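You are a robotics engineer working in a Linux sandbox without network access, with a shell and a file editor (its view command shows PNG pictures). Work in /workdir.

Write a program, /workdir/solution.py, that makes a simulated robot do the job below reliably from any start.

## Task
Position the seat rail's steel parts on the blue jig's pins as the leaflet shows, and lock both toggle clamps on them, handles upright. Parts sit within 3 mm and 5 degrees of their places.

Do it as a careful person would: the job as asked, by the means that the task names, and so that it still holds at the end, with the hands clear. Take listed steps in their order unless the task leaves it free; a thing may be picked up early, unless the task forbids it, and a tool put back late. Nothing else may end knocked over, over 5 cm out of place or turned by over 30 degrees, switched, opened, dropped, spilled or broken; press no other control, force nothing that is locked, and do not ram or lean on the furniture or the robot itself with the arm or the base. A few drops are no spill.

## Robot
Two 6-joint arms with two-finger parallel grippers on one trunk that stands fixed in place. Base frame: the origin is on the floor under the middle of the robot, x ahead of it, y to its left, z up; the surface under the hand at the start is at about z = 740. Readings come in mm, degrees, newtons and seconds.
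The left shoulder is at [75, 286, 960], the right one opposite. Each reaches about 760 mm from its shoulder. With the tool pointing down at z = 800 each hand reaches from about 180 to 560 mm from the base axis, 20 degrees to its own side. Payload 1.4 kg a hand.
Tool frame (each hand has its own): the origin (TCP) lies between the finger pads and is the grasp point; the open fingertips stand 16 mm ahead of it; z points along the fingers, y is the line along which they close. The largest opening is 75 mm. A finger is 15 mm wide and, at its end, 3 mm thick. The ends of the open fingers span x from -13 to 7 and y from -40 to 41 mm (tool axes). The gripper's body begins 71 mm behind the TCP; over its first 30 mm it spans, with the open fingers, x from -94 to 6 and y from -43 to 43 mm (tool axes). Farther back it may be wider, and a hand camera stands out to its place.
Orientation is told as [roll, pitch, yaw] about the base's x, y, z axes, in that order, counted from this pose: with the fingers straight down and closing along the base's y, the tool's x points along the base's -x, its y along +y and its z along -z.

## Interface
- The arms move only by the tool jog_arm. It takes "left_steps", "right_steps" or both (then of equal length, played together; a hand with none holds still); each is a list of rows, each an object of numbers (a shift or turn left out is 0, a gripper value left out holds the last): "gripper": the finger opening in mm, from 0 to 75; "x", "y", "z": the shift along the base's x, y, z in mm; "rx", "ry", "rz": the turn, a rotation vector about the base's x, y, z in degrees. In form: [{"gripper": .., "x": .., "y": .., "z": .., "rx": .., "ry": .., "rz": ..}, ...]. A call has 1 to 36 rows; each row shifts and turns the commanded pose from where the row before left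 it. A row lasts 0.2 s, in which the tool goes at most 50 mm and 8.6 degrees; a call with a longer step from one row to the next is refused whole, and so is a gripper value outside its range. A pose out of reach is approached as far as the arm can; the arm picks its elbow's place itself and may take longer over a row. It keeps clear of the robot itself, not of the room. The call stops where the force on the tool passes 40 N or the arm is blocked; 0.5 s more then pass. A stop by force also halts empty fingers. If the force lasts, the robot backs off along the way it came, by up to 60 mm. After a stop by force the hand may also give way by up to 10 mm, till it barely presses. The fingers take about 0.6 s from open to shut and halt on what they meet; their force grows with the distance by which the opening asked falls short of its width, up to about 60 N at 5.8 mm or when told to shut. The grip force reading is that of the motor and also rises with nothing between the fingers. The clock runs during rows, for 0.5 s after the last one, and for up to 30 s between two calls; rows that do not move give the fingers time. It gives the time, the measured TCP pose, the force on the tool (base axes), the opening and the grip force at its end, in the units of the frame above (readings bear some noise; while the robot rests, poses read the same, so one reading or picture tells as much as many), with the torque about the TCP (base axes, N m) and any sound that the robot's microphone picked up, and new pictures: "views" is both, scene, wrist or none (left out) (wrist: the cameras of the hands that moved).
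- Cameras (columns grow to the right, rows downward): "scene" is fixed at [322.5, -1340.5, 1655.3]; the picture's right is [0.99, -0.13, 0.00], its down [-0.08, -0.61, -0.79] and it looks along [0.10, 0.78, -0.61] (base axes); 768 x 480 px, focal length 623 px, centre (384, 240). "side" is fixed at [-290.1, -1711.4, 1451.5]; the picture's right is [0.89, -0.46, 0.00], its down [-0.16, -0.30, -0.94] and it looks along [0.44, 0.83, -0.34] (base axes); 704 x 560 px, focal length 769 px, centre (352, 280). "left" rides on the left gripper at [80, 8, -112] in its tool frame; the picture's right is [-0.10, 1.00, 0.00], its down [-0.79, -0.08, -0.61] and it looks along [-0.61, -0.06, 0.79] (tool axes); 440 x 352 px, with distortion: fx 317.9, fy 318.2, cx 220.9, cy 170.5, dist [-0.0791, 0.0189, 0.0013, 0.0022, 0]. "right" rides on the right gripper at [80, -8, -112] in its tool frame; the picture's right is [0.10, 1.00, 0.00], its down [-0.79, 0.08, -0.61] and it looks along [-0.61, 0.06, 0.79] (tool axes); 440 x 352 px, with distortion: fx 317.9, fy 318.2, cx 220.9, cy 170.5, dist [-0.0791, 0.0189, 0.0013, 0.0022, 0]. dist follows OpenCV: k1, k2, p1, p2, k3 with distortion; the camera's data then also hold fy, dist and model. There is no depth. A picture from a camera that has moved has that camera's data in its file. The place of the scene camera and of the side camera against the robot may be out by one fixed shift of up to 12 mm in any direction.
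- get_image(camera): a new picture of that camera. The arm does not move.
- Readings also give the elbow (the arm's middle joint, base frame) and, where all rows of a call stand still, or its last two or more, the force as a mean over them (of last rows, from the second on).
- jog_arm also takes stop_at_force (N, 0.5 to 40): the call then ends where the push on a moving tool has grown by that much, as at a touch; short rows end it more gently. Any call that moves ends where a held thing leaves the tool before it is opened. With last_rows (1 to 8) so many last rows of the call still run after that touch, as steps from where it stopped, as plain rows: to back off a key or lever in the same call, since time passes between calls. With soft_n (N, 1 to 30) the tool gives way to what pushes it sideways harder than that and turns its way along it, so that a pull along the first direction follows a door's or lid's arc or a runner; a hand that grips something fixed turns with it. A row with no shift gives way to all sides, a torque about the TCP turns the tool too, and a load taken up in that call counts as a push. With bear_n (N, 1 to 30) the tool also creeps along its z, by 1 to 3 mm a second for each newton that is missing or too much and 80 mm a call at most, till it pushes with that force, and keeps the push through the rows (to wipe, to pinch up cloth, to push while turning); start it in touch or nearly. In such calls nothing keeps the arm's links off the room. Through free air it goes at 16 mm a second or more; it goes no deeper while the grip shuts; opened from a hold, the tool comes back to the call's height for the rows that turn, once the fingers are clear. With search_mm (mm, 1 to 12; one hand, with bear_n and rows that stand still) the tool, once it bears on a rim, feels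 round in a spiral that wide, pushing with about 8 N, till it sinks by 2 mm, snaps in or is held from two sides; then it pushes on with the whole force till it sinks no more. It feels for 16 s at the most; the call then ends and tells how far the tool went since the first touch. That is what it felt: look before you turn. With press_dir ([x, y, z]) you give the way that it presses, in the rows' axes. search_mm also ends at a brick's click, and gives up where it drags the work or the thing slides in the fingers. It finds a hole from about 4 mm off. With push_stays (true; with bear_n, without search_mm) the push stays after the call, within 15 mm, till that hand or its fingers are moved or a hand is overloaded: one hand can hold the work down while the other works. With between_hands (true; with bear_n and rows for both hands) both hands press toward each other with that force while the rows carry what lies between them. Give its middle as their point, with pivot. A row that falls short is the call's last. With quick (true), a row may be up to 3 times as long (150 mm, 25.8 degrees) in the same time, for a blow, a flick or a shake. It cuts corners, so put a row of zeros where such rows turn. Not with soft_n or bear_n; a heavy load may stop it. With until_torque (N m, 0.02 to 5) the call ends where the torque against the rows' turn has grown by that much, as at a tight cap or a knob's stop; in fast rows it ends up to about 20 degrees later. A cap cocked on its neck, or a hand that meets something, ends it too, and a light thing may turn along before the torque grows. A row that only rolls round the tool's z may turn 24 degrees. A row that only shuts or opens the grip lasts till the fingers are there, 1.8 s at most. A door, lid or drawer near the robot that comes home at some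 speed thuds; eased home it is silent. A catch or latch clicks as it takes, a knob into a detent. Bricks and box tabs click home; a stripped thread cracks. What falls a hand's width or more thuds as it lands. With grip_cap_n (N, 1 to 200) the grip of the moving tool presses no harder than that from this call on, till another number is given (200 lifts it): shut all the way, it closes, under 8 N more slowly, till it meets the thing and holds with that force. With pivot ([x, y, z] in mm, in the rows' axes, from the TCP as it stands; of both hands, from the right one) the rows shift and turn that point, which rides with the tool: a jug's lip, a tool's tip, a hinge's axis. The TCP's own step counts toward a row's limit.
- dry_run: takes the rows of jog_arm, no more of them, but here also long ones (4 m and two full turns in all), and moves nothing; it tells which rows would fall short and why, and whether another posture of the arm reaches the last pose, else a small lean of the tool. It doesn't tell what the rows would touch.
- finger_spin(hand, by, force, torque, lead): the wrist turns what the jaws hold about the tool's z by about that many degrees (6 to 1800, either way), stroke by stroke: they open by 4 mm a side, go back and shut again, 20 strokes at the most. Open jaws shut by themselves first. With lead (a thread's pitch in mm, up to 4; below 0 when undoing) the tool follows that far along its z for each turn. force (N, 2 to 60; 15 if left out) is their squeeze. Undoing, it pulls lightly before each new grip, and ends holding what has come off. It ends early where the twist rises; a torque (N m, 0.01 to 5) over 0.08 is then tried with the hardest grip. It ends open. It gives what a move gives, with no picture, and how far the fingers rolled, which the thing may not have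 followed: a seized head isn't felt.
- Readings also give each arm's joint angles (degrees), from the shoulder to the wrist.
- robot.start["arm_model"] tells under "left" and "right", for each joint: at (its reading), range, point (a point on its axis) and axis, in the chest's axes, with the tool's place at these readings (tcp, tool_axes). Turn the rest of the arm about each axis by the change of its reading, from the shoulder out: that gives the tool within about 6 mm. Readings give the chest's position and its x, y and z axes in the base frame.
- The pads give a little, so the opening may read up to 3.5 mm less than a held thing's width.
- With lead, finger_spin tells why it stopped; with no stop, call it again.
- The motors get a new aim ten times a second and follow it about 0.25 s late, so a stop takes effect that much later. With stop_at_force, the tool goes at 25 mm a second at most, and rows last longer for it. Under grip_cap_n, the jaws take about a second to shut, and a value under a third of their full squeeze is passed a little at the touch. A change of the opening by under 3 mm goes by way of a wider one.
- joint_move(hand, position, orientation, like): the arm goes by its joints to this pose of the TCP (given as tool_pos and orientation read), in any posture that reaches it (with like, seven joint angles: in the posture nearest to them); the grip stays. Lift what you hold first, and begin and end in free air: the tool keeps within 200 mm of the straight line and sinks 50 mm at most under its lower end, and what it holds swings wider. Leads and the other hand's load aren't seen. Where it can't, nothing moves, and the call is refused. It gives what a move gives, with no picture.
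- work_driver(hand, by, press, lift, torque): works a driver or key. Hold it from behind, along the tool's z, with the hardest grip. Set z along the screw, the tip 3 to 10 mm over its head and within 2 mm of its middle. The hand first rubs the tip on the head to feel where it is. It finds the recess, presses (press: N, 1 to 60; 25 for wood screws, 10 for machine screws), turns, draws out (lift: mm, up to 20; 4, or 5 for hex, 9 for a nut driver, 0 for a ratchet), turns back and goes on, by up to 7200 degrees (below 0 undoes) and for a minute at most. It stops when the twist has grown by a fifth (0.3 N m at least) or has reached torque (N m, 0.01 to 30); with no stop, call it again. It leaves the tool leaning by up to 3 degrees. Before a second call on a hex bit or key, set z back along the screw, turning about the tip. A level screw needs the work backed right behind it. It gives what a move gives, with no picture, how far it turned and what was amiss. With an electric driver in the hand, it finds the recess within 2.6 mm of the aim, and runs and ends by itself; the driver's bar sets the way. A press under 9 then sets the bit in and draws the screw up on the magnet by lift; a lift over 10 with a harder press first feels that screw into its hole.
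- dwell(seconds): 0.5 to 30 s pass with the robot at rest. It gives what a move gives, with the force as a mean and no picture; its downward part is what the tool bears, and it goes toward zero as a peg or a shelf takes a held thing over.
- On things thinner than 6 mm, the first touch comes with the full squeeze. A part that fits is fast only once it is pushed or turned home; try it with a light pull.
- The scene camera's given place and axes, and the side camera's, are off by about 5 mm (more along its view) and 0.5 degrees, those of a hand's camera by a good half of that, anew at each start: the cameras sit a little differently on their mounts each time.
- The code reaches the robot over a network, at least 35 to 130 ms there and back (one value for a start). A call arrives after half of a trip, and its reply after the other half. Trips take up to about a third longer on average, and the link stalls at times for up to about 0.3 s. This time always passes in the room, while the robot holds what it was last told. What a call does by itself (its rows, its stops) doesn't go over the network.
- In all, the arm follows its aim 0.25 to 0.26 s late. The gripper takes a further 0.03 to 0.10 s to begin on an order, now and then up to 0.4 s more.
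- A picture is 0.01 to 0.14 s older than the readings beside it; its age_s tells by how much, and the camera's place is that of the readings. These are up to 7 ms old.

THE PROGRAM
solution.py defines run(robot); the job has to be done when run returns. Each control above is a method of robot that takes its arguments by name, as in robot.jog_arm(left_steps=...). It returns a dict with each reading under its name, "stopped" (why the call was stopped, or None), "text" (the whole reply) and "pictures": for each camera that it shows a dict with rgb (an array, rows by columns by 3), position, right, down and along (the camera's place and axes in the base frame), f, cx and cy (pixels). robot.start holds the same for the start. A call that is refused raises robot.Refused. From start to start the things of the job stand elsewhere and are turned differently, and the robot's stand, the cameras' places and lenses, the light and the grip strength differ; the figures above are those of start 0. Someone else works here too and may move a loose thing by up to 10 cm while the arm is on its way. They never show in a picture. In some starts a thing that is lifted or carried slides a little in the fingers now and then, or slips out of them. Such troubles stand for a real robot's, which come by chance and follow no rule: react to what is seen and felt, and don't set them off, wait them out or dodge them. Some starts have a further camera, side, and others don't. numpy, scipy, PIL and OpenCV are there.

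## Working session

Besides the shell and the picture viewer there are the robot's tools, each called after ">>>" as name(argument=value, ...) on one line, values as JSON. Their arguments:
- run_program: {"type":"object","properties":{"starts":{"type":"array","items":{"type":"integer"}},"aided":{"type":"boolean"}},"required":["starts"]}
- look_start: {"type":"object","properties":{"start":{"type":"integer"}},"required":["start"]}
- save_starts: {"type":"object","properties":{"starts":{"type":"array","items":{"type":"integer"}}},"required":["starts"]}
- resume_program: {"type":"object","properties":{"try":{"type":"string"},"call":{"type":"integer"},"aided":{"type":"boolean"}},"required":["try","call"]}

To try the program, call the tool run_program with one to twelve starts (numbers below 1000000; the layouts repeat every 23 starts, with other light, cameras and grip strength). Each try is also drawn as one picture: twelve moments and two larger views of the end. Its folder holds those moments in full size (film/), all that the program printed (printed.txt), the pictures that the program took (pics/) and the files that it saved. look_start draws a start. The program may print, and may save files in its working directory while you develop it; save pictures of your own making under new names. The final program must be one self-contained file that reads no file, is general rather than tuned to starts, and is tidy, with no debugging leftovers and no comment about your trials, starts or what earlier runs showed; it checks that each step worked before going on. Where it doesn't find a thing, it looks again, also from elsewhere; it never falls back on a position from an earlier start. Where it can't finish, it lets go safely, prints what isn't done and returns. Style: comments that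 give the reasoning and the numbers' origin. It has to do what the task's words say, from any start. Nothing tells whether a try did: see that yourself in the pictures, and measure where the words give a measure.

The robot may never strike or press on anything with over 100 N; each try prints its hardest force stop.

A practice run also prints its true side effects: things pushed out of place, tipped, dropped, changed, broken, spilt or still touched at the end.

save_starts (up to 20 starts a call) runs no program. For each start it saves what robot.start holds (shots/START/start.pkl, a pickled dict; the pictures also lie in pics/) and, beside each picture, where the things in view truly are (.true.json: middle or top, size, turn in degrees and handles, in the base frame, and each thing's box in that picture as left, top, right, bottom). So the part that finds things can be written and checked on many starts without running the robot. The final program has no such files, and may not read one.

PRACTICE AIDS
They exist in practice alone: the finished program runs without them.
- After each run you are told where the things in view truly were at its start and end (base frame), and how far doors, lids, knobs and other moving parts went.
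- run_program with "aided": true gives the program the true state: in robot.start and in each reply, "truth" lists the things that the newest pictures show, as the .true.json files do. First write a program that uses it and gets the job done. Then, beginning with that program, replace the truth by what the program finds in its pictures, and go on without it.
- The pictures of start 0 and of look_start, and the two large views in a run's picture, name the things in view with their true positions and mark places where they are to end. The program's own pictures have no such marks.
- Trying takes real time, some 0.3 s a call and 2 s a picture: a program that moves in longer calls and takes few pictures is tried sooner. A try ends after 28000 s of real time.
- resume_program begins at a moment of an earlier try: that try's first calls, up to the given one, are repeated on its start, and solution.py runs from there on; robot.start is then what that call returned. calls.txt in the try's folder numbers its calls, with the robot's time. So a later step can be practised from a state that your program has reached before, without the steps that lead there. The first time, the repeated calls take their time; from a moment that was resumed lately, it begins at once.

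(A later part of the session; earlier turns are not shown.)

```bash
cd /workdir; cat src/p8_plan.py
```

```text
# -------------------------------------------------------------------------- planning

BLOCKED = 1000.0  # the cost of what can't be done; the farther from possible, the more is added


def ranked(options):
    """The possible ones of some (cost, ...) tuples, cheapest first."""
    return sorted((option for option in options if option[0] < BLOCKED), key=lambda option: option[0])


class Grip:
    """One way to hold a part: the tool's pose in the part's frame, and the jaws' openings."""

    def __init__(self, tool, width):
        self.pose, self.width, self.cost = tool, width, 0.0
        self.coming, self.way = tool, UP  # the pose before the jaws close, and the way out from there
        # To come, to hold and to leave. A width below 0 means that the jaws spread to hold.
        self.wide, self.shut, self.free = abs(width + 14), 0 if width > 0 else 75, abs(width + 7)

    @classmethod
    def shaped(cls, kind, pinch, turn, pitch, skew=0.0, lean=0.0, slant=0.0, higher=0.0):
        """A pinch of a part in one of its turns, pitched about the closing axis and coming at a slant between the pads."""
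        spot, axis, width, _ = pinch
        at, askew = turn @ pose(rz(axis), spot), pose(rz(skew) @ rx(lean))
        # However it is pitched, a fingertip's lower corner stays at the spot's height.
        tool = pose(ry(-pitch) @ DOWN, (0, 0, higher + HALF_TIP * abs(math.sin(math.radians(pitch))))) @ shift(*-FINGERTIP)
        grip = cls(at @ tool, width)
        grip.coming, grip.way = at @ askew @ tool, (at @ askew)[:3, :3] @ ry(slant) @ UP
        # Pitched fingers hold a long part at a corner only, about which its weight can swing it.
        grip.cost = ((pitch / (12 if kind.body.radius > 100 else 30)) ** 2 + (kind.weight * spot[1] / 70) ** 2
                     + (width != kind.pinches[0][2]) + abs(skew) / 6 + abs(lean) / 3 + abs(slant) / 20 + higher)
        return grip

    def fits(self, kind):
        """Whether the hand keeps off the part, with the jaws set to pass it by 3 mm a side."""
        def clear(tool, gap):
            return clearance(kind.body, inv(tool), hand_balls(gap)) > 0.5

        for width in self.width + np.array([14, 22, 32, 44, 58]):
            if width * self.width > 0 and width <= 75 and clear(self.coming, abs(width - 6)):
                self.wide = abs(width)
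                return clear(self.coming, self.wide) and clear(self.pose, self.free)
        return False


def pinchings(kind):
    """Each pinch in each of the part's symmetric turns, with the hand either way round."""
    found = {}
    for (spot, axis, width, skew), turn, flip in itertools.product(kind.pinches, kind.turns, (0, 180)):
        found.setdefault(tuple((turn @ pose(rz(axis + flip), spot)).round(2).flat), ((spot, axis + flip, width, skew), turn))
    return list(found.values())


GRIPS = {kind: [grip for pinching in pinchings(kind) for pitch in range(-30, 51, 10) if (grip := Grip.shaped(kind, *pinching, pitch)).fits(kind)]
         for kind, _ in STEPS}


class Space:
    """The obstacles for one arm. For plans, the other arm is taken to be parked, as it will be."""

    FAR = 60.0  # no distance beyond this matters
    LEVERS = np.radians([600, 600, 480, 280, 220, 150])  # mm that a degree of each joint moves the hand at most
    RAISED = np.array([10.0, 90.0, 65.0, 90.0])  # joints 2 to 5 with the hand high over the table and drawn in
    PARKED = np.array([-25.0, -9.0, 98.0, 86.0, 90.0, 0.0])  # beside the shoulder, the fingertips 280 mm over the table

    def __init__(self, room, hand, skip=(), plan=True, slack=0.0):
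        """slack: how much of the usual room to spare (mm, and degrees at the joints) a plan may have lost since it was made."""
        self.belief, self.hand, self.slack = room.belief, hand, slack
        solids = room.solids(skip=[room.held(hand), *skip]) + [(SHELF, np.eye(4))]
        if not room.jig.known:  # stay over anything as tall as the clamps
            solids.append((Body([box(160, 900, -900, 900, TABLE_Z, TABLE_Z + 190)]), np.eye(4)))
        if not room.leaflet.known:  # and out of the far half of the table
            solids.append((Body([box(520, 900, -900, 900, TABLE_Z, TABLE_Z + 280)]), np.eye(4)))
        self.solids = [(body, inv(T), carry(T, body.middle)) for body, T in solids]
        other = HANDS[hand == HANDS[0]]
        q = self.PARKED if plan else self.belief.q[other]
        self.other = np.vstack([carry_balls(self.belief.tool(other, q), ROUGH_BALLS), link_balls(other, q)])

    def gaps(self, q, cloud):
        """The distances of the hand's cloud, and of the forearm, from each obstacle near them."""
        links, points = link_balls(self.hand, q), carry(self.belief.tool(self.hand, q), cloud[:, :3])
        arms = np.vstack([self.other, links[:12]])
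        gaps = [(cdist(points, arms[:, :3]) - arms[:, 3] - cloud[:, 3:]).min(), (points[:, 2] - cloud[:, 3]).min() - TABLE_Z]
        points, radii = np.vstack([points, links[12:, :3]]), np.concatenate([cloud[:, 3], links[12:, 3]])
        low, high = (points - radii[:, None]).min(0), (points + radii[:, None]).max(0)
        for body, into, middle in self.solids:
            if np.linalg.norm(middle - middle.clip(low, high)) < body.radius + self.FAR:
                local = carry(into, points)
                near = np.linalg.norm(local - local.clip(body.low, body.high), axis=1) - radii < self.FAR
                gaps.append((body.distance(local[near]) - radii[near]).min(initial=self.FAR))
        return np.minimum(gaps, self.FAR)

    def cost(self, poses, cloud, margin=1.0):
        """How awkward it is to have the tool at these poses."""
        joints = []
        for T in poses:
            joints.append(self.belief.joints(self.hand, T))
            if leeway(joints[-1]) < 1 - self.slack:
                return BLOCKED + self.FAR - leeway(joints[-1])
        worst = 0.0
        for q in joints:
            gaps = self.gaps(q, cloud)
            if gaps.min() < margin - self.slack:
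                return BLOCKED + margin - gaps.min()
            worst = max(worst, 4 * np.exp(-gaps / 4).sum() + 3 * math.exp(-leeway(q) / 5))
        return worst

    def route(self, goal, cloud, margin):
        """A short chain of joint waypoints that keeps a margin, or as much of it as its ends have."""
        start, tool = self.belief.q[self.hand], lambda q: self.belief.tool(self.hand, q)
        ends = [(tool(q), self.gaps(q, cloud).min()) for q in (start, goal)]
        nodes = [start, goal]
        for near, far in ((start, goal), (goal, start)):
            # Waypoints straight above each end, beside it, and ones that are also drawn in and partly turned.
            steps = [(0, 0, 35), (0, 0, 80), (0, 0, 130)] + [rz(angle) @ (90, 0, 15) for angle in range(0, 360, 45)]
            nodes += [inverse(self.hand, shift(*step) @ forward(self.hand, near)).clip(JOINT_MIN, JOINT_MAX) for step in steps]
            for up, drawn, rolled, swung in RANDOM.random((20, 4)) ** (1, 1.5, 2, 3):
                q = inverse(self.hand, shift(z=180 * up) @ forward(self.hand, near))
                q[1:5] += (self.RAISED - q[1:5]) * drawn
                q[[0, 5]] += (far - q)[[0, 5]] * (swung, rolled)
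                nodes.append(q.clip(JOINT_MIN, JOINT_MAX))

        def spare(q):
            T = tool(q)
            return self.gaps(q, cloud).min() - min(margin, *(gap - 2 + 0.2 * apart(T, end) for end, gap in ends))

        @functools.cache
        def clear(i, j):
            length, done = np.abs(nodes[j] - nodes[i]) @ self.LEVERS, 0.0
            while done < length and (room := spare(nodes[i] + (nodes[j] - nodes[i]) * done / length)) >= 0:
                done += max(room, 10)
            return done >= length

        # Legs are tested only when the shortest chain needs them. Each costs 80 mm extra, for its halt.
        nodes = np.array(nodes[:2] + [q for q in nodes[2:] if spare(q) > 0])
        lengths = 80 + cdist(nodes * self.LEVERS, nodes * self.LEVERS)
        for _ in range(150):
            onward, chain = dijkstra(lengths, indices=1, return_predecessors=True)[1], [0]
            if onward[0] < 0:
                break
            while chain[-1] != 1:
                chain.append(onward[chain[-1]])
            blocked = next((leg for leg in sorted(map(sorted, zip(chain, chain[1:]))) if not clear(*leg)), None)
            if blocked is None:
                return list(nodes[chain[1:]])
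            lengths[blocked, blocked[::-1]] = 0
        return None


class Planner:
    """Chooses grips, places to set a part down on the way, and places to look from."""

    DETOUR = 6.0  # setting a part down and taking it anew is worth it only to avoid a very tight or stretched move
    TIGHT = 8.0  # a grip that costs more has under 2 mm or 2 degrees to spare, or is far from plain
    SPACING = 15.0  # between a part that is set down and its neighbours
    SPOTS = np.array([lying(*spot) for spot in RANDOM.uniform((200, -560, 0), (640, 560, 360), (12000, 3))])

    def __init__(self, room):
        self.room, self.belief = room, room.belief

    def pose_of(self, place):
        return self.room.place(place.jig) @ place.pose

    def rise(self, T):
        """How far a part at T is lifted straight up: clear of the pins' tips on the jig, else clear of its neighbours."""
        local = inv(self.room.place(self.room.jig)) @ T
        on_jig = np.all(np.abs(local[:2, 3]) < JIG.body.high[:2])
        return max(35.0, LONG_TIP + 18 - local[2, 3]) if on_jig else 35.0

    def stance(self, space, kind, T, grip, taking):
        """The cost of taking or leaving a part at T with a grip, with the way out from there."""
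        tool, way = (grip.coming, grip.way) if taking else (grip.pose, UP)
        frames = [T @ shift(*way * height) for height in np.linspace(0, self.rise(T), int(self.rise(T) / 17) + 1)]
        cost = space.cost([frame @ tool for frame in frames], hand_balls(grip.wide if taking else grip.free))
        if cost < BLOCKED and way[2] < 0.99:  # at a slant, the part itself may meet something
            cost = max(cost, space.cost([frame @ tool for frame in frames[1:]], balls(carry(inv(tool), kind.skin), 0)))
        return cost

    def odd_grips(self, spaces, kind, T):
        """For a part that is far off or hemmed in: grips that come askew, leaning or at a slant, bred from random ones."""
        choices = [(hand, *pinching) for hand in HANDS for pinching in pinchings(kind)]

        def trial(choice, genes):
            (hand, pinch, turn), genes = choice, genes.clip(-1, 1)
            grip = Grip.shaped(kind, pinch, turn, *(genes * (45, pinch[3], pinch[3] / 2, 60, 2) + (9, 0, 0, 0, 2)))
            spare = leeway(self.belief.joints(hand, T @ grip.coming))
            if spare < 1:
                return BLOCKED + Space.FAR - spare, choice, genes, grip
            cost = self.stance(spaces[hand], kind, T, grip, True) if grip.fits(kind) else 2 * BLOCKED
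            return cost + grip.cost * (1 if cost < BLOCKED else 0.1), choice, genes, grip

        # Each choice keeps its own best, so that a near miss doesn't crowd out the others.
        best = [min((trial(choice, RANDOM.uniform(-1, 1, 5)) for _ in range(40)), key=lambda entry: entry[0]) for choice in choices]
        for kept, stride in ((12, 0.5), (8, 0.4), (5, 0.25), (3, 0.15), (3, 0.08)):
            best = sorted(best, key=lambda entry: entry[0])[:kept]
            for k, _ in itertools.product(range(len(best)), range(40)):
                _, choice, genes, _ = best[k]
                best[k] = min(best[k], trial(choice, genes + RANDOM.normal(0, stride, 5) * (RANDOM.random(5) < 0.5)), key=lambda entry: entry[0])
        return [(cost, choice[0], grip) for cost, choice, _, grip in ranked(best)]

    def next_move(self, parts):
        """The best next move toward getting one of these parts onto the jig: (cost, part, hand, grip, place)."""
        room = self.room
        for odd in (False, True):
            moves = ranked(move for part in parts for move in self.moves(part, odd))
            if moves:
                return moves[0]
        # Other loose parts may be in the way. Then one of them is laid aside first.
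        for part in [part for part in parts if part.parent not in HANDS]:
            others = [other for other in room.loose() if other is not part]
            for _, _, _, grip, place in self.moves(part, True, ignore=others):
                there, hand = self.pose_of(place), hand_balls(grip.wide)
                needed = np.vstack([carry_balls(room.place(part) @ grip.coming, hand), carry_balls(there @ grip.pose, hand),
                                    balls(carry(there, part.kind.skin), self.SPACING - 5)])
                for other in others:
                    if clearance(other.kind.body, room.place(other), needed) < 5:
                        for move in self.moves(other, True, aside=needed):
                            return move
        raise Setback(f"no way to move the {parts[0].kind.name} is within reach")

    def moves(self, part, odd, ignore=(), aside=None):
        """The best move of a part, if it has one: to its place, or else, or if it is to go aside from a cloud, on the table."""
        room, kind, here = self.room, part.kind, self.room.place(part)
        spaces = {hand: Space(room, hand, skip=[part, *ignore]) for hand in HANDS}
        plain = [(hand, grip) for hand in HANDS for grip in GRIPS[kind]]
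        if part.parent in HANDS:
            starts = [(0.0, part.parent, Grip(inv(here) @ self.belief.tool(part.parent), part.grip.width))]
        else:
            starts = ranked((grip.cost + self.stance(spaces[hand], kind, here, grip, True), hand, grip) for hand, grip in plain)
            if not (starts and starts[0][0] < self.TIGHT):
                starts = ranked(starts + self.odd_grips(spaces, kind, here)) if odd else []
        if not starts:
            return []

        def finish(hand, grip, turns):
            goals = [Place(place.pose @ turn, place.jig, place.through) for place in room.vacant(kind) for turn in turns]
            return min(((self.stance(spaces[hand], kind, self.pose_of(goal), grip, False), goal) for goal in goals), key=lambda end: end[0])

        # The plain grips come in each of the part's symmetric turns, so one turn of a place will do for them.
        ends = {(hand, grip): finish(hand, grip, kind.turns[:1]) for hand, grip in plain}
        options, to_go = [], np.array([cost for cost, _ in ends.values()])
        for cost, hand, grip in starts if aside is None else []:
            more, goal = ends.get((hand, grip)) or finish(hand, grip, kind.turns)
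            options.append((cost + more, hand, grip, goal))
        if not any(option[0] < starts[0][0] + self.DETOUR + to_go.min() for option in options):
            options += self.detours(part, spaces, starts, plain, to_go, *self.free_spots(part, ignore, aside))
        return [(cost, part, *rest) for cost, *rest in ranked(options)[:1]]

    def detours(self, part, spaces, starts, plain, ends, spots, crowding):
        """A move to a spot on the table from which other grips, by way of one more spot at most, get the part to its place."""
        kind, here, grips = part.kind, self.room.place(part), [start[1:] for start in starts] + plain
        # The cost of each grip at each spot is guessed from its reach, and worked out when the best chain needs it.
        spare = np.array([leeway(inverse(hand, spots @ grip.pose)) for hand, grip in grips])
        table, exact = np.where(spare > 0, 3 + 6 * np.exp(-spare.clip(0) / 8), BLOCKED), np.zeros(spare.shape, bool)
        first, own = (np.array(costs)[:, None] for costs in ([start[0] for start in starts], [grip.cost for _, grip in plain]))
        halt = self.DETOUR * (1 + 2 * crowding) + np.linalg.norm(spots[:, :3, 3] - here[:3, 3], axis=1) / 300
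        for rounds in range(400 if len(spots) else 0):
            guess = table + ~exact * (rounds / 100)  # ever less hope in the untried
            lay, take = guess[:len(starts)] + halt, guess[len(starts):]
            last = own + take + ends[:, None]
            second = take + halt + last.min(0)
            onward = own + take + np.minimum(ends, second.min(1))[:, None]
            total = first + lay + onward.min(0)
            start, spot = np.unravel_index(total.argmin(), total.shape)
            if total[start, spot] >= BLOCKED:
                break
            k = onward[:, spot].argmin()
            chain = [(start, spot), (len(starts) + k, spot)]
            if second[k].min() < ends[k]:
                chain += [(len(starts) + k, second[k].argmin()), (len(starts) + last[:, second[k].argmin()].argmin(), second[k].argmin())]
            link = next((link for link in chain if not exact[link]), None)
            if link is None:
                return [(total[start, spot], *grips[start], Place(spots[spot]))]
            hand, grip = grips[link[0]]
            table[link], exact[link] = self.stance(spaces[hand], kind, spots[link[1]], grip, link[0] >= len(starts)), True
        return []

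    def free_spots(self, part, ignore, aside):
        """Poses on the table that are clear of a cloud and of all but the ignored things, and how many of those lie on each."""
        room, body = self.room, part.kind.body
        skin, spots = part.kind.skin[::3], self.SPOTS
        # A part may overhang the known table a little.
        corners = (inv(room.place(room.jig)) @ spots @ np.c_[0.5 * box(*np.c_[body.low, body.high].flat), np.ones(8)].T)[:, :2]
        spots = spots[((corners > room.ground[0, :, None]) & (corners < room.ground[1, :, None])).all((1, 2))]

        def touch(other, T):
            local = inv(T) @ spots
            near = other.distance(local[:, :3, 3]) < body.radius + 2 * self.SPACING
            points = local[near, :3] @ np.c_[skin, np.ones(len(skin))].T
            near[near] = [other.distance(cloud.T).min() < self.SPACING for cloud in points]
            return near

        for solid in room.solids(skip=[part, *ignore]):
            spots = spots[~touch(*solid)]
        spots = spots[:1500]
        if aside is not None:
            spots = spots[[clearance(body, spot, aside) > self.SPACING for spot in spots]]
        return spots, sum(touch(other.kind.body, room.place(other)) for other in ignore)

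    def swing(self, clamp, axle):
        """How to take a clamp's handle and swing it up: (hand, the tool's pose on the axle for each angle of the handle)."""
        now, options = self.room.angle(clamp, axle), []
        at_axle = self.room.place(self.room.jig) @ axle
        spaces, cloud = {hand: Space(self.room, hand, skip=[clamp]) for hand in HANDS}, hand_balls(HANDLE + 14)

        def tool(angle, roll, pitch):
            return pose(rx(-angle)) @ shift(z=HANDLE_AT) @ pose(rz(roll) @ ry(-pitch) @ DOWN) @ shift(*-PINCH)

        def cost(hand, angle, roll, pitch):
            T = at_axle @ tool(angle, roll, pitch)
            if leeway(inverse(hand, T)) < -8 or clearance(CLAMP.body, inv(tool(0, roll, pitch)), cloud) < 3:
                return BLOCKED
            return spaces[hand].cost([T @ shift(z=-back) for back in (0, 40)], cloud, 8)

        # The pads let the round handle turn about their closing axis, but not gladly: the less, the better.
        for hand, roll in itertools.product(HANDS, range(0, 360, 15)):
            firsts, lasts = (ranked((cost(hand, angle, roll, pitch), pitch) for pitch in range(-100, 101, 10)) for angle in (now, 0))
            options += [(a + b + ((first - last) / 50) ** 2, hand, roll, first, last) for a, first in firsts for b, last in lasts]
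        for _, hand, roll, first, last in ranked(options):
            def arc(angle):
                return tool(angle, roll, np.interp(angle, (0, max(now, 1)), (last, first)))

            if spaces[hand].cost([at_axle @ arc(angle) for angle in np.linspace(-5, now, 9)], cloud, 8) < BLOCKED:
                return hand, arc
        raise Setback("a clamp's handle is out of reach")

    def viewpoints(self, hand, thing, R, distance, margin):
        """Joints that show a thing, with the tool about that far off and turned about as R."""
        room, space, cloud = self.room, Space(self.room, hand), hand_balls(75)
        here, others = room.place(thing), room.solids(skip=[thing])
        for spread in np.linspace(0, 1.5, 150):
            turned = twist(np.r_[0, 0, 0, RANDOM.normal(0, spread, 3) * (20, 20, 50)])[:3, :3] @ R
            # The free part of the picture, beyond the fingers, lies about a ray 23 degrees from the tool's axis.
            ahead = distance + 100 * spread * RANDOM.random()
            T = pose(turned, carry(here, thing.kind.centre) - turned @ (min(0, 33 - 0.42 * ahead), 0, ahead))
            if space.cost([T], cloud, margin) < BLOCKED:
                C = inv(T @ MOUNT[hand])
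                if Trace(room.lenses[hand], thing.kind, C @ here, [(body, C @ S) for body, S in others]).share > 0.45:
                    yield self.belief.joints(hand, T)

    def lookouts(self, wanted, hands, margin):
        """Poses of either hand, best first, by how much of the wanted cells they show: (hand, joints)."""
        room, options = self.room, []
        for body, T in room.solids(skip=[part for part in room.parts if part.sightings < 2]):
            wanted = wanted * np.where(body.distance(carry(inv(T), room.CELLS + (0, 0, 5))) < 10, 1e-3, 1)
        cells, wanted = room.CELLS[wanted > 0.02 * wanted.max()], wanted[wanted > 0.02 * wanted.max()]
        for hand in hands:
            space, view = Space(room, hand), room.lenses[hand]
            for _ in range(120):
                point = cells[RANDOM.choice(len(cells), p=wanted / wanted.sum())]
                heading = math.degrees(math.atan2(point[1] + 300 * SIDE[hand], point[0] - 60))
                R = rz(heading + RANDOM.uniform(-110, 110)) @ ry(RANDOM.uniform(-35, 35)) @ DOWN
                T = pose(R, point - R @ (MOUNT[hand][:3, 3] + RANDOM.uniform(300, 480) * np.array([-0.4, 0, 0.92])))
                q = self.belief.joints(hand, T)
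                if leeway(q) > 2 and space.gaps(q, hand_balls(75)).min() > margin:
                    C = T @ MOUNT[hand]
                    seen = carry(inv(C), cells)
                    # A cell counts if a part on it would be in view whole, and near enough to be told.
                    shown = np.all([view.shows(seen + step) for step in ((30, 30, 0), (-30, -30, 0), (30, -30, 0), (-30, 30, 0))], axis=0)
                    shown &= np.linalg.norm(seen, axis=1) < room.NEAR - 10
                    for body, into, _ in space.solids:
                        if body.radius > 150 and shown.any():
                            shown[shown] = ~body.hides(carry(into, C[:3, 3]), carry(into, cells[shown] + (0, 0, 5)))
                    effort = np.linalg.norm((q - self.belief.q[hand]) * Space.LEVERS)
                    options.append((wanted @ shown / (1 + effort / 2000), hand, q))
        return [option[1:] for option in sorted(options, key=lambda option: -option[0])]
```

```bash
cd /workdir; cat src/p9_job.py
```

```text
# ------------------------------------------------------------------------------- job

class Job:
    """The steps of the leaflet. One arm works at a time; the other waits drawn in, at its own side."""

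    PATIENCE = 16  # moves and setbacks that one step of the leaflet may take

    def __init__(self, robot):
        self.arms = {hand: Arm(robot, hand) for hand in HANDS}
        self.room = Room(robot, self.arms)
        self.belief, self.planner = self.room.belief, Planner(self.room)
        self.cameras = [camera for camera in robot.start["pictures"] if camera not in HANDS]
        self.way_out = {}  # for a hand that is down among the things, the pose to back off to
        self.locked = []
        for arm in self.arms.values():
            arm.on_move = self.belief.moved

    # ---- moving

    def margin(self, hand):
        """Room to keep on the way. An arm is some 30 mm off until the jig has been seen from it."""
        return 18.0 if self.room.jig_views[hand] >= 2 else 45.0

    def travel(self, hand, goal, gap=None):
        """Go to these joint angles round all obstacles."""
        arm, part = self.arms[hand], self.room.held(hand)
        cloud = hand_balls(max(arm.gap, gap or 0))
        if part:
            cloud = np.vstack([cloud, balls(carry(inv(self.belief.tool(hand)) @ self.room.place(part), part.kind.skin), 0)])
        space = Space(self.room, hand, plan=False)
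        path = space.route(goal, cloud, self.margin(hand)) or space.route(goal, cloud, self.margin(hand) / 2)
        if path is None:
            raise Setback(f"the {hand} arm has no clear way")
        self.way_out.pop(hand, None)
        arm.glide(path, 0.7 if part else 1.0, gap)
        if np.abs(arm.q - goal).max() > 5:
            raise Setback(f"the {hand} arm didn't get where it was sent")

    def park(self, hand):
        if np.abs(self.arms[hand].q - Space.PARKED).max() > 5:
            self.travel(hand, Space.PARKED, 75)

    def use(self, hand):
        self.park(HANDS[hand == HANDS[0]])

    def miss(self, hand, aim, spots):
        """How far some spots of the tool frame are from where the aim puts them: across, and too high."""
        error = carry(self.belief.tool(hand), spots) - carry(aim, spots)
        return np.linalg.norm(error[:, :2], axis=1).max(), error[:, 2].mean()

    def slide(self, hand, aim):
        """Go straight and slowly, in pieces short enough for the joints' arcs not to matter."""
        start = self.belief.tool(hand)
        step = untwist(inv(start) @ aim)
        pieces = int(np.linalg.norm(step[:3]) / 28) + 1
        path = [self.belief.joints(hand, start @ twist(step * (k + 1) / pieces)) for k in range(pieces)]
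        self.arms[hand].glide([q.clip(JOINT_MIN - 2, JOINT_MAX + 2) for q in path], 0.3)

    def creep(self, hand, aim):
        """Go straight in short steps that leave no force behind, so that a part on its pins doesn't jam."""
        start = self.belief.tool(hand)
        step = untwist(inv(start) @ aim)
        for share in np.linspace(0, 1, int(np.linalg.norm(step[:3]) / 10) + 2)[1:]:
            self.arms[hand].nudge(self.belief.joints(hand, start @ twist(step * share)).clip(JOINT_MIN - 2, JOINT_MAX + 2), learn=False)

    def settle(self, hand, aim, spots, tolerance):
        """Nudge the arm until the spots are within a tolerance of their aim."""
        for tries in range(10):
            across, high = self.miss(hand, aim, spots)
            if across < tolerance * (1 + 0.07 * tries) and abs(high) < 2 * tolerance:
                return
            self.arms[hand].nudge(self.belief.joints(hand, aim))
        raise Setback(f"the {hand} arm won't come to rest at its aim")

    def press(self, hand, aim, spots, tolerance):
        """Nudge the arm down to an aim, with up to 10 mm (some 15 N) of extra push. Tells how far above it it stays."""
        push, high = 0.0, math.inf
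        for _ in range(4):
            self.arms[hand].nudge(self.belief.joints(hand, shift(z=-push) @ aim), learn=False)
            before, high = high, self.miss(hand, aim, spots)[1]
            if high < tolerance or (push > 4 and before - high < 0.4):
                break
            push = min(push + max(high, 2), 10)
        return high

    def look_at(self, hand, thing, R, distance, doubt=None):
        """Look at a thing from about that far along the tool's axis; from elsewhere if that doesn't show it."""
        thing.fit = None
        for tries in range(3):
            goals = list(itertools.islice(self.planner.viewpoints(hand, thing, R, distance + 30 * tries, self.margin(hand)), 1 + 8 * tries))
            if goals:
                self.travel(hand, goals[-1], 75)
                self.room.look(hand, {thing: doubt})
                if not thing.known or (thing.fit and thing.fit.share > 0.3):
                    break
        return thing.known and thing.fit is not None

    def across(self, turn=0):
        """The tool's axes for a slanting view across the rail from the robot's side, which shows heights."""
        J = self.room.place(self.room.jig)
        return J[:3, :3] @ rz(turn + 180 * (J[0, 0] < 0)) @ ry(-20) @ DOWN

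    # ---- finding

    def survey(self, needed):
        """Look round until every thing is found and each loose part has been seen plainly twice.

        The search is longer while a thing of the needed kinds is missing."""
        room = self.room
        lacking = lambda: [thing.kind.name for thing in room.missing() if thing.kind in (JIG, LEAFLET, *needed)]
        for looks in range(45):
            doubtful = [part for part in room.loose() if part.sightings < 2]
            raw = [hand for hand in HANDS if room.jig_views[hand] < 2]
            if not (room.missing() or doubtful or raw) or (looks >= 20 and not lacking()):
                break
            if looks % 10 == 0 and (looks or not room.jig.known):
                for hand in HANDS:
                    self.park(hand)
                room.unseen = np.maximum(room.unseen, 0.05)
                for camera in self.cameras:
                    if room.missing():
                        room.look(camera)
            near = lambda thing, size: np.exp(-0.5 * np.square((room.CELLS - room.place(thing)[:3, 3]) / size).sum(1))
            if room.jig.known and raw:
                wanted, hands = near(room.jig, 60), raw[:1]
            else:
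                wanted = room.unseen * bool(room.missing()) * (near(room.jig, 300) if room.jig.known else 1)
                wanted, hands = wanted + sum(near(part, 20) for part in doubtful) * max(wanted.max(), 0.01), HANDS
            for hand, goal in self.planner.lookouts(wanted, hands, max(map(self.margin, hands)) + 5)[:3]:
                try:
                    self.use(hand)
                    self.travel(hand, goal, 75)
                except Setback:
                    continue
                room.look(hand)
                break
        if lacking():
            raise LookupError("not found: " + ", ".join(lacking()))
        room.note_ground()

    # ---- loading

    def pick(self, part, hand, grip):
        room, belief, arm, kind = self.room, self.belief, self.arms[hand], part.kind
        aim = lambda height=0.0: room.place(part) @ shift(*grip.way * height) @ grip.coming
        planned, tips = aim(), FINGERTIP[None]
        self.use(hand)
        if not self.look_at(hand, part, planned[:3, :3], 90 + kind.body.high[2]) or apart(aim(), planned) > 20:
            raise Setback(f"the {kind.name} isn't where it was")
        if self.planner.stance(Space(room, hand, skip=[part], slack=1.0), kind, room.place(part), grip, True) >= BLOCKED:
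            raise Setback(f"the {kind.name} lies otherwise than it seemed")
        rise = self.planner.rise(room.place(part))
        self.travel(hand, belief.joints(hand, aim(rise)), grip.wide)
        room.look(hand)
        if part.fit is None or apart(aim(), planned) > 20:
            raise Setback(f"the {kind.name} isn't where it was")
        self.way_out[hand] = aim(rise)
        self.settle(hand, aim(rise), tips, 2.5)
        self.slide(hand, aim(rise / 2.5))
        self.settle(hand, aim(rise / 2.5), tips, 2.0)
        self.slide(hand, aim(1))
        self.settle(hand, aim(), tips, 1.2)

        # The closing jaws centre the part and square it to the pads; the rest stays as it was.
        lay, on_pins, grasp = room.place(part), part.parent is room.jig, belief.tool(hand)
        lifted = lambda height: shift(*lay[:3, :3] @ grip.way * height) @ grasp
        in_hand = inv(grip.pose @ twist(untwist(inv(aim()) @ grasp) * (1, 0, 1, 0, 1, 0)))
        askew = 0.4 * np.abs(untwist(inv(grip.pose) @ grip.coming)[3:])  # friction may leave some of it
        arm.grip(grip.shut)
        part.grip = grip
        belief.put(part, in_hand, np.r_[1.2, 0.8, 1.2, 2 + askew], parent=hand, pivot=shift(*FINGERTIP))
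        if abs(arm.gap - abs(grip.width)) < 6:
            arm.load = kind.weight, carry(in_hand, kind.centre)
            (self.creep if on_pins else self.slide)(hand, lifted(rise))
            if self.in_fingers(part, hand):
                return
            self.slide(hand, lifted(rise - 12 if on_pins else 4))
        arm.grip(grip.wide)
        belief.put(part, lay, kind.spread)
        raise Setback(f"the {kind.name} wasn't gripped well")

    def in_fingers(self, part, hand):
        """See how the part sits in the fingers: as it was, slid a little, or swung about the pads."""
        for doubt in (Room.SLID, 2.5 * Room.SLID, (6, 2, 6, 4, 30, 4)):
            self.room.look(hand, {part: doubt})
            if part.fit:
                return True
        return False

    def put(self, part, hand, place):
        room, belief, arm, kind = self.room, self.belief, self.arms[hand], part.kind
        held = lambda: inv(belief.tool(hand)) @ room.place(part)
        aim = lambda height: shift(z=height) @ self.planner.pose_of(place) @ inv(held())
        holes = lambda: carry(held(), kind.holes)

        def check():
            if place.jig and not self.in_fingers(part, hand):
                raise Setback(f"the {kind.name} isn't seen in the fingers")
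            grip = Grip(inv(held()), part.grip.width)
            if self.planner.stance(Space(room, hand, slack=2.0), kind, self.planner.pose_of(place), grip, False) >= BLOCKED:
                raise Setback(f"the {kind.name} sits in the fingers otherwise than planned")

        rise, hover = self.planner.rise(self.planner.pose_of(place)), place.through + 5
        self.travel(hand, belief.joints(hand, aim(rise)))
        if not place.jig:
            room.look(hand)
        check()
        self.way_out[hand] = aim(rise)
        self.settle(hand, aim(rise), holes(), 2.0)
        self.slide(hand, aim(hover + 3))
        if place.jig:
            check()
            self.settle(hand, aim(hover), holes(), 1.0)
        # Down in short steps: a part that has missed its pin holds the soft arm back.
        for height in [h for h in (hover - 9, hover - 17, *np.arange(hover - 29, 0, -12)) if h > 2] + [0]:
            if self.press(hand, aim(height), holes(), 3.5 if height else 1.0) > (4.5 if place.jig else 10):
                raise Setback(f"the {kind.name} doesn't go down")
        arm.grip(part.grip.free)
        belief.put(part, place.pose, [0.5, 0.5, 0.3, 0.3, 0.3, 1.5] if place.jig else [2, 2, 0.3, 0.1, 0.1, 2], parent=place.jig)
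        self.slide(hand, shift(z=rise) @ belief.tool(hand))

    def seated(self, part, hand, place):
        """Whether a part is seen within 2 mm and 3.5 degrees of a place: the task's limits, less what a fit may be off."""
        for turn, doubt in ((0, 1), (40, 1), (-40, 3), (0, 3)):
            if self.look_at(hand, part, self.across(turn), 110, doubt * np.array([1.5, 1.5, 3, 3, 3, 4])):
                error = untwist(inv(self.planner.pose_of(place)) @ self.room.place(part))
                if np.linalg.norm(error[:3]) < 2 and np.linalg.norm(error[3:]) < 3.5:
                    # The pins hold it truer than a fit tells; from now on it helps to place the cameras.
                    self.belief.put(part, place.pose, [0.4, 0.4, 0.2, 0.2, 0.2, 25 / part.kind.body.radius], parent=place.jig)
                    return True
        if part.known and part.fit is None:
            self.room.lose(part)
        return False

    def next_move_in_hand(self, part, kind):
        """A part that is left in the hand goes on to its place if it is of this kind and is seen, or else onto the table."""
        onward = part.kind is kind and self.in_fingers(part, part.parent)
        for move in self.planner.moves(part, False, aside=None if onward else np.zeros((0, 4))):
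            return move
        raise Setback(f"no place to set the {part.kind.name} down is within reach")

    def load(self, kind):
        """Move one part a step on: onto one of this kind's places, or on the table where that helps."""
        room = self.room
        if part := next(filter(None, map(room.held, HANDS)), None):
            _, part, hand, _, place = self.next_move_in_hand(part, kind)
        else:
            self.survey([kind])
            _, part, hand, grip, place = self.planner.next_move([part for part in room.parts if part.kind is kind and part not in room.loaded])
            self.pick(part, hand, grip)
        self.put(part, hand, place)
        if not place.jig:
            self.look_at(hand, part, self.belief.tool(hand)[:3, :3], 120)
        elif self.seated(part, hand, place):
            room.loaded[part] = min(room.places[kind], key=lambda other: apart(other.pose, place.pose))
        else:
            raise Setback(f"the {kind.name} doesn't sit right")

    # ---- clamping

    def upright(self, hand, clamp, axle):
        """Look at a clamp's handle, and tell whether it stands upright; its angle is seen to about 1 degree."""
        for turn, doubt in ((0, 2), (30, 8), (-30, 30)):
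            if self.look_at(hand, clamp, self.across(turn), 130, (0, 0, 0, doubt, 0, 0)):
                return abs(self.room.angle(clamp, axle)) < 2.5
        raise Setback("a clamp's handle isn't seen")

    def lock(self, clamp, axle):
        """Pinch a clamp's handle, swing it up, push it home and see that it stays there."""
        room, belief = self.room, self.belief
        hand, arc = self.planner.swing(clamp, axle)
        arm, aim = self.arms[hand], lambda angle: room.place(room.jig) @ axle @ arc(angle)
        self.use(hand)
        if not self.upright(hand, clamp, axle):
            now, tips = room.angle(clamp, axle), FINGERTIP[None]
            self.travel(hand, belief.joints(hand, aim(now) @ shift(z=-40)), HANDLE + 14)
            room.look(hand)
            self.way_out[hand] = aim(now) @ shift(z=-40)
            self.settle(hand, aim(now) @ shift(z=-40), tips, 2.5)
            self.slide(hand, aim(now))
            self.settle(hand, aim(now), tips, 1.5)
            arm.grip(HANDLE - 4)  # lightly, so that the handle can turn between the pads
            try:
                if arm.gap < HANDLE - 3:
                    raise Setback("the fingers missed a clamp's handle")
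                # The toggle resists over its last 8 degrees. It is home when the pinch gets no farther at about
                # upright; each degree of command beyond that presses with some 4 N.
                for angle in np.r_[np.arange(now - 8, 8, -8), np.arange(4, -9, -2)]:
                    arm.nudge(belief.joints(hand, aim(angle)), learn=False)
                    pinch = carry(inv(room.place(room.jig) @ axle) @ belief.tool(hand), PINCH)
                    before, now = now, math.degrees(math.atan2(pinch[1], pinch[2]))
                    if now < 2 and now - angle > 2.5 and before - now < 0.8:
                        break
            finally:
                belief.put(clamp, axle @ pose(rx(-max(now, 0))), [0.3, 0.3, 0.3, 3, 0.2, 0.2], parent=room.jig)
                self.way_out[hand] = belief.tool(hand) @ shift(z=-40)
                arm.grip(HANDLE + 14)
            self.slide(hand, self.way_out[hand])
            if not self.upright(hand, clamp, axle):
                raise Setback("a clamp's handle isn't upright")
        self.locked.append(clamp)

    # ---- the whole

    def back_off(self):
        """After a setback, a hand that is down among the things goes out the way it came."""
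        for hand, arm in self.arms.items():
            if not self.room.held(hand):
                arm.load = None
            if hand in self.way_out and apart(self.way_out[hand], self.belief.tool(hand)) > 5:
                self.creep(hand, self.way_out[hand])
            self.way_out.pop(hand, None)

    def insist(self, step, done):
        """Repeat a step until it is done, backing off after each setback."""
        troubled = False
        for _ in range(self.PATIENCE):
            try:
                if troubled:
                    troubled = False
                    self.back_off()
                step()
            except Setback as setback:
                print("Trying again:", setback)
                troubled = True
                for part in filter(None, map(self.room.held, HANDS)) if isinstance(setback, Slip) else []:
                    self.room.lose(part)
            if done():
                return
        raise TimeoutError("too many setbacks")

    def work(self):
        for kind, _ in STEPS:
            if self.room.vacant(kind):
                self.insist(lambda: self.load(kind), lambda: not self.room.vacant(kind))
        for clamp, axle in zip(self.room.clamps, CLAMP_AXLES):
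            self.insist(lambda: self.lock(clamp, axle), lambda: clamp in self.locked)

    def stand_clear(self):
        """Set down whatever is still held, and draw both arms in."""
        for part in filter(None, map(self.room.held, HANDS)):
            self.put(part, part.parent, self.next_move_in_hand(part, None)[-1])
        for hand in HANDS:
            self.park(hand)

    def undone(self):
        parts = [f"{kind.name} not in place" for kind, _ in STEPS for _ in self.room.vacant(kind)]
        return parts + ["clamp not locked"] * (len(self.room.clamps) - len(self.locked))


def run(robot):
    job = Job(robot)
    resting = lambda: all(np.abs(arm.q - Space.PARKED).max() <= 5 for arm in job.arms.values())
    for task in (job.work, lambda: job.insist(job.stand_clear, resting)):
        try:
            task()
        except Exception as trouble:  # whatever stopped the work, the hands still have to let go and clear off
            print("Giving up:", trouble)
    print("Not done: " + ", ".join(job.undone()) if job.undone() else "All parts are on their pins and both clamps are locked.")
```

```bash
cd /workdir; cat dev/hooks.py dev/wraps.py dev/lg dev/replay.py dev/ed.py dev/ov.py tmp/plan.py
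```

```text
# ======================================================================= DEV HOOKS
import pickle as _pk, time as _tm, os as _os, traceback as _tb, io as _io, sys as _sys
np.set_printoptions(precision=1, suppress=True, linewidth=200)
_NAMES = {'deep rail channel': CHANNEL, 'shallow closing panel': PANEL, 'dark bulkhead': BULKHEAD, 'weld nut': NUT, 'seat bracket': SEAT, 'belt bracket': BELT}
class _D: calls = 0; clock = 0; truth = []; depth = 0; job = None; pics = 0; log = None; t0 = _tm.time(); last = None; force = {}
def _log(*a):
    if _D.log is None: _D.log = open('dev.txt', 'w')
    print(f"[{_D.calls:4d} {_D.clock:6.0f}s]" + '  ' * _D.depth, *a, file=_D.log, flush=True)
class _Robot:
    def __init__(s, r): s.r = r; s.start = r.start; s.Refused = r.Refused
    def __getattr__(s, n):
        f = getattr(s.r, n)
        def g(**k):
            rep = f(**k); _D.calls += 1; _D.clock = rep.get('clock', _D.clock); _D.last = rep
            if n == 'get_image':
                t = rep.get('truth'); _D.truth = (t.get('things', []) if isinstance(t, dict) else t) or []
            if n != 'get_image' and (rep.get('stopped') or any(w in rep['text'] for w in ('reach', 'short', 'sound', 'heard', 'thud', 'click'))):
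                _log('!!', rep.get('stopped'), '|', ' / '.join(l for l in rep['text'].split('\n') if not l.startswith(('left', 'right', 'chest', 'clock')))[:400])
            return rep
        return g
def _desc(a):
    if isinstance(a, Thing): return a.kind.name
    if isinstance(a, Kind): return a.name
    if isinstance(a, str): return a
    if isinstance(a, Place): return f"{'jig' if a.jig else 'table'}{a.pose[:3,3]}@{math.degrees(math.atan2(a.pose[1,0],a.pose[0,0])):.0f}"
    if isinstance(a, Grip): return f"grip(w{a.width} pitch{-math.degrees(math.asin(a.pose[2,0])):.0f}" + ('' if np.allclose(a.pose, a.coming) else f" askew{untwist(inv(a.pose)@a.coming)[3:].round()} way{a.way}") + ')'
    if isinstance(a, (int, float)): return f"{a:.1f}"
    return ''
def _wrap(cls, name, after=None):
    f = getattr(cls, name)
    def g(s, *a, **k):
        if not after: _log(name, *filter(None, map(_desc, a)))
        _D.depth += 1; c = _tm.process_time(); n = _D.calls
        try: r = f(s, *a, **k)
        except Setback as e:
            _D.depth -= 1; _log(name, 'SETBACK', e); raise
        _D.depth -= 1
        if after: _log(name, after(s, r, *a, **k), f"({_D.calls-n} calls, cpu {_tm.process_time()-c:.1f})")
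        return r
    setattr(cls, name, g)
def _cl(room, c):
    return f" angle {room.angle(c, CLAMP_AXLES[room.clamps.index(c)]):.1f} true {[t['now'] for t in _D.truth if t['name'].endswith('clamp')]}"
def _err(room, part):
    T = room.place(part); c = [t for t in _D.truth if _NAMES.get(t['name']) is part.kind]
    if not c: return ''
    pts = carry(T, np.vstack(part.kind.body.solids)); m = carry(T, part.kind.body.middle)
    t = min(c, key=lambda t: np.linalg.norm(m - t['centre'])); per = 360 / len(part.kind.turns)
    dy = (math.degrees(math.atan2(T[1, 0], T[0, 0])) - (t['yaw'] - 90) + per / 2) % per - per / 2
    return f" e{m - t['centre']} {dy:.0f}d tilt{math.degrees(math.acos(min(1,T[2,2]))):.0f}/{t['tilt']}"
def _after_look(room, view, camera, doubts={}):
    k = 2 if camera in HANDS else 1
    im = (255 * (view.rgb / 255.) ** 0.7).astype(np.uint8); im[view.mask > 0] = im[view.mask > 0] * 0.8
    im = cv2.resize(im, None, fx=k, fy=k, interpolation=cv2.INTER_CUBIC); out = []
    for th in [room.jig, room.leaflet] + room.clamps + room.parts:
        if not th.known: continue
        T = inv(room.belief.camera(camera)) @ room.place(th); tr = Trace(view, th.kind, T, room.blockers(camera, th))
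        if len(tr.points):
            for u in (tr.at(T)[0] + .5) * k - .5: cv2.circle(im, tuple(np.rint(u * 16).astype(int)), 10, (255, 0, 0) if th.fit else (0, 255, 255), -1, cv2.LINE_AA, 4)
        if th.fit and (th.parent in HANDS or th in doubts or th is room.jig or (th in room.parts and th.parent is None and th.sightings < 2 and th.fit.share > .6)):
            out.append(f"{th.kind.name[:5]}{'*' if th.parent in HANDS else ''} q{th.fit.quality:.2f} sh{th.fit.share:.1f} s{th.fit.surprise:.0f}{'D' if th.fit.doubt is not None else ''}" + (_err(room, th) if th in room.parts else _cl(room, th) if th in room.clamps else ''))
        elif th in doubts: out.append(f"{th.kind.name[:5]} NOFIT")
    _os.makedirs('ov', exist_ok=True); cv2.imwrite(f'ov/{_D.calls:04d}.jpg', im[..., ::-1], [1, 88])
    _save(f'ov/{_D.calls:04d}.pkl', dict(before=_D.before, picture=_D.last['pictures'][camera], camera=camera, truth=_D.truth, doubts=[(([room.jig, room.leaflet] + room.clamps + room.parts).index(t), d) for t, d in doubts.items()]))
    return f"{camera}: " + '; '.join(out) + (f" missing {[t.kind.name[:4] for t in room.missing()]}" if room.missing() else '')
_G = {k: v for k, v in globals().items() if isinstance(v, Kind)}
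_CLS = {k: v for k, v in globals().items() if isinstance(v, type) and k[0] != '_'}
class _P(_pk.Pickler):
    def persistent_id(s, o):
        if isinstance(o, Kind): return next(k for k, v in _G.items() if v is o)
        if isinstance(o, _Robot): return 'robot'
        if isinstance(o, type) and _CLS.get(o.__name__) is o: return 'class ' + o.__name__
        if isinstance(o, View) and not hasattr(o, '_keep'): return 'none'
class _U(_pk.Unpickler):
    def persistent_load(s, i): return s.robot if i == 'robot' else None if i == 'none' else _CLS[i[6:]] if i.startswith('class ') else _G[i]
def _dumps(o):
    b = _io.BytesIO(); _P(b).dump(o); return b.getvalue()
def _loads(b, robot):
    u = _U(_io.BytesIO(b)); u.robot = robot; return u.load()
def _save(fn, o): open(fn, 'wb').write(_pk.dumps(o))
_look = Room.look
def _look2(s, *a, **k):
    _D.before = _dumps(_D.job); return _look(s, *a, **k)
Room.look = _look2
_wrap(Room, 'look', _after_look)
exec(open('/workdir/dev/wraps.py').read())
def _lenses(job, robot):
    job.room.lenses = {h: View(h, _pk.loads(open('/workdir/tmp/lens.pkl', 'rb').read())[h]) for h in HANDS}
    for v in job.room.lenses.values(): v.mask[300:] = 1; v.mask[200:, :110] = 1; v.mask[200:, 330:] = 1
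_run, _Job = run, Job
def run(robot):
    global Job
    robot = _Robot(robot); _os.makedirs('ov', exist_ok=True)
    if RESUME:
        d = _pk.load(open(f'/workdir/runs/{RESUME[0]}/ov/{RESUME[1]:04d}.pkl', 'rb')); _D.calls = RESUME[1] - 1
        job = _loads(d['before'], robot); _lenses(job, robot)
    else: job = _Job(robot)
    _D.job = job; Job = lambda r: job; work = job.work
    def work2():
        try: work()
        except Exception: _log(_tb.format_exc()); print(_tb.format_exc()[-500:]); raise
    _Job.work = lambda s: work2()
    _run(robot)
    print(f"END calls {_D.calls} clock {_D.clock:.0f} cpu {_tm.process_time():.0f} real {_tm.time() - _D.t0:.0f}")
for _n in ('survey', 'pick', 'put', 'back_off', 'look_at', 'lock'): _wrap(Job, _n)
_wrap(Job, 'travel', lambda s, r, hand, goal, gap=None: f"{hand} {s.belief.tool(hand)[:3,3]} q{goal.round()} off{s.arms[hand].q-goal}")
_wrap(Job, 'settle', lambda s, r, hand, aim, spots, tol: f"tol {tol} miss {np.array(s.miss(hand,aim,spots))} sag{s.arms[hand].sag}")
_wrap(Job, 'press', lambda s, r, hand, aim, spots, tol: f"tol {tol} miss {np.array(s.miss(hand,aim,spots))}")
_wrap(Job, 'slide', lambda s, r, hand, aim: f"miss {untwist(inv(aim)@s.belief.tool(hand))} F{np.array(_D.last[hand+'_wrist_force'])}")
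_wrap(Arm, 'nudge', lambda s, r, goal, learn=True: f"off {s.q-goal} dp {forward(s.hand,s.q)[:3,3]-forward(s.hand,goal)[:3,3]} F{np.array(_D.last[s.hand+'_wrist_force'])}")
_wrap(Arm, 'grip', lambda s, r, gap: f"{gap} -> {s.gap} {_D.last[s.hand+'_gripper_force']}N")
_wrap(Planner, 'next_move', lambda s, r, parts: f"{s.room.place(r[1])[:3,3]} -> " + ' '.join(map(_desc, r)))
_wrap(Job, 'seated', lambda s, r, part, hand, place: f"{r} {part.kind.name} {untwist(inv(s.planner.pose_of(place)) @ s.room.place(part))}")
_route = Space.route
def _route2(s, goal, cloud, margin):
    r = _route(s, goal, cloud, margin)
    if r is None: _log('ROUTE None', margin); _save(f'ov/route{_D.calls:04d}.pkl', dict(before=_dumps(_D.job), hand=s.hand, goal=goal, cloud=cloud, margin=margin))
    return r
Space.route = _route2
#!/bin/bash
# lg RUN FROM TO [exclude regex]
awk -v a=${2:-0} -v b=${3:-99999} '{ if (match($0,/^\[ *[0-9]+/)) n=substr($0,2,RLENGTH-1)+0; if (n>=a && n<=b) print }' /workdir/runs/$1/dev.txt | grep -v -E "${4:-nudge|travel|look_at|survey|slide|settle}" | sed -E 's/ \([0-9]+ calls, cpu [0-9]\.[0-9]\)//; s/sag\[.*//; s/ +/ /g; s/\[ /[/g; s/\. / /g; s/ [0-9]+s\]/]/' | cut -c1-${W:-170}
# load the Job as it was before a picture:  job,d = state('011_start3',106)
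exec(open('/workdir/dev/env.py').read())
RESUME=None
_h=open('/workdir/dev/hooks.py').read()
exec(_h[:_h.index('_look = Room.look')]); exec(_h[_h.index('def _lenses'):_h.index('def run(robot)')])
class Stub:
    def __init__(s,d): s.d=d
    def get_image(s,camera): return {'pictures':{camera:s.d['picture']}}
def state(run,call):
    d=pickle.load(open(f'/workdir/runs/{run}/ov/{call:04d}.pkl','rb')); r=Stub(d); job=_loads(d['before'],r); _lenses(job,r); _D.truth=d['truth']
    room=job.room; things=[room.jig,room.leaflet]+room.clamps+room.parts; d['doubts']={things[i]:x for i,x in d['doubts']}
    return job,d
import glob as _g
def _file(text):
    fs=[f for f in sorted(_g.glob('/workdir/src/p*.py')) if text in open(f).read()]
    if len(fs)!=1: print('EDIT FAILED',len(fs),repr(text[:90])); return None
    return fs[0]
def sub(old, new):
    fn=_file(old)
    if fn:
        s=open(fn).read()
        if s.count(old)!=1: print('EDIT AMBIGUOUS',repr(old[:90])); return
        open(fn,'w').write(s.replace(old,new))
def between(a, b, new):
    fn=_file(a)
    if fn:
        s=open(fn).read(); i=s.index(a); j=s.find(b,i) if b else len(s)
        if j<0 or s.count(a)!=1: print('EDIT END FAILED',repr(a[:60]),repr(b)); return
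        open(fn,'w').write(s[:i]+new+s[j:])
import sys,cv2,numpy as np
run=sys.argv[1]; cols=int(sys.argv[2]); ims=[]
for n in sys.argv[3:]:
    r=run
    if ':' in n: r,n=n.split(':')
    im=cv2.imread(f'/workdir/runs/{r}/ov/{int(n):04d}.jpg')
    im=cv2.resize(im[:610],(int(1560/cols),int(1560/cols*610/880)),interpolation=cv2.INTER_AREA) if im.shape[1]==880 else cv2.resize(im,(int(1560/cols),int(1560/cols*610/880)),interpolation=cv2.INTER_AREA)
    cv2.putText(im,n,(5,20),0,0.7,(0,255,255),2); ims.append(im)
while len(ims)%cols: ims.append(ims[0]*0)
cv2.imwrite('/workdir/tmp/ov.png',np.vstack([np.hstack(ims[i:i+cols]) for i in range(0,len(ims),cols)]))
exec(open('/workdir/dev/replay.py').read())
LEAF=pickle.load(open('/workdir/tmp/leaf.pkl','rb'))
class R:
    def __init__(s,d): s.start=d
    def get_image(s,camera): return {'pictures':{camera:s.start['pictures'][camera]}}
def world(s):
    j=Job(R(pickle.load(open(f'/workdir/shots/{s}/start.pkl','rb')))); room=j.room; b=j.belief; s%=23
    b.put(room.jig,lying(*LAY[s]['jig']),[1]*6); b.put(room.leaflet,LEAF[s],[1]*6)
    for c,a in zip(room.clamps,CLAMP_AXLES): b.put(c,a@pose(rx(-88)),[1]*6,parent=room.jig)
    for k,T in truths(s): b.put(next(p for p in room.parts if p.kind is k and not p.known),T,[1]*6)
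    room.note_ground()
    room.jig_views=dict.fromkeys(HANDS,5)
    return j
def gd(g):
    return f"p{-math.degrees(math.asin(g.pose[2,0])):.0f}"+('' if np.allclose(g.coming,g.pose) else 's%d,%d,%d'%(*untwist(inv(g.pose)@g.coming)[[5,3]],math.degrees(math.acos(g.way[2]))))+('w' if abs(g.width)>49 else '')
if __name__=='__main__' and len(sys.argv)>1:
  for s in map(int,sys.argv[1:]):
    j=world(s); room=j.room; out=[]; t=time.time(); loaded=[]
    for kind,spots in STEPS:
        for it in range(10):
            if not room.vacant(kind): break
            todo=[p for p in room.loose() if p.kind is kind]; t1=time.time()
            try: c,p,h,g,pl=j.planner.next_move(todo)
            except Setback:
                for p,pl in zip(todo,room.vacant(kind)):
                    out.append(f"**{kind.name[:4]}{room.place(p)[:2,3].round()}**"); j.belief.put(p,pl.pose,[1]*6,parent=room.jig); room.loaded[p]=pl
                break
            j.belief.put(p,pl.pose,[1]*6,parent=pl.jig)
            out.append(f"{p.kind.name[:2]}{h[0].upper()}{c:.0f}{gd(g)}{'' if pl.jig else '>'}"+(f'({time.time()-t1:.0f}s)' if time.time()-t1>10 else ''))
            if pl.jig: room.loaded[p]=min(room.places[kind],key=lambda o:apart(o.pose,pl.pose))
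    for c,a in zip(room.clamps,CLAMP_AXLES):
        try: h,arc=j.planner.swing(c,a); out.append(h[0].upper()); j.belief.put(c,a,[1]*6,parent=room.jig)
        except Setback: out.append('**clamp**')
    print(s,f'{time.time()-t:.0f}s',*out,flush=True)
```

```bash
cd /workdir; for s in 0 2 4; do echo == $s; grep -n -i "setback\|Trying" runs/014_start$s/dev.txt | cut -c1-160; done; ls runs/014_start0 | head; cat runs/014_start0/printed.txt | tail -20
```

```text
== 0
150:[ 107    280s] pick SETBACK the bulkhead isn't where it was
567:[ 377    909s] put SETBACK the belt bracket doesn't go down
== 2
365:[ 254    625s]   settle SETBACK the right arm won't come to rest at its aim
366:[ 254    625s] pick SETBACK the right arm won't come to rest at its aim
440:[ 305    732s]   settle SETBACK the right arm won't come to rest at its aim
441:[ 305    732s] pick SETBACK the right arm won't come to rest at its aim
472:[ 328    767s]   settle SETBACK the right arm won't come to rest at its aim
473:[ 328    767s] pick SETBACK the right arm won't come to rest at its aim
536:[ 370    848s] pick SETBACK the belt bracket isn't where it was
== 4
287:[ 197    510s] pick SETBACK the nut isn't where it was
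379:[ 260    654s] put SETBACK the panel doesn't go down
474:[ 326    805s]   settle SETBACK the left arm won't come to rest at its aim
475:[ 326    805s] pick SETBACK the left arm won't come to rest at its aim
509:[ 352    844s]   settle SETBACK the left arm won't come to rest at its aim
510:[ 352    844s] pick SETBACK the left arm won't come to rest at its aim
calls.txt
dev.txt
film
film.png
ov
pics
printed.txt
solution.py
Trying again: the bulkhead isn't where it was
Trying again: the bulkhead doesn't sit right
Trying again: the belt bracket doesn't go down
All parts are on their pins and both clamps are locked.
END calls 449 clock 1050 cpu 266 real 1748
```

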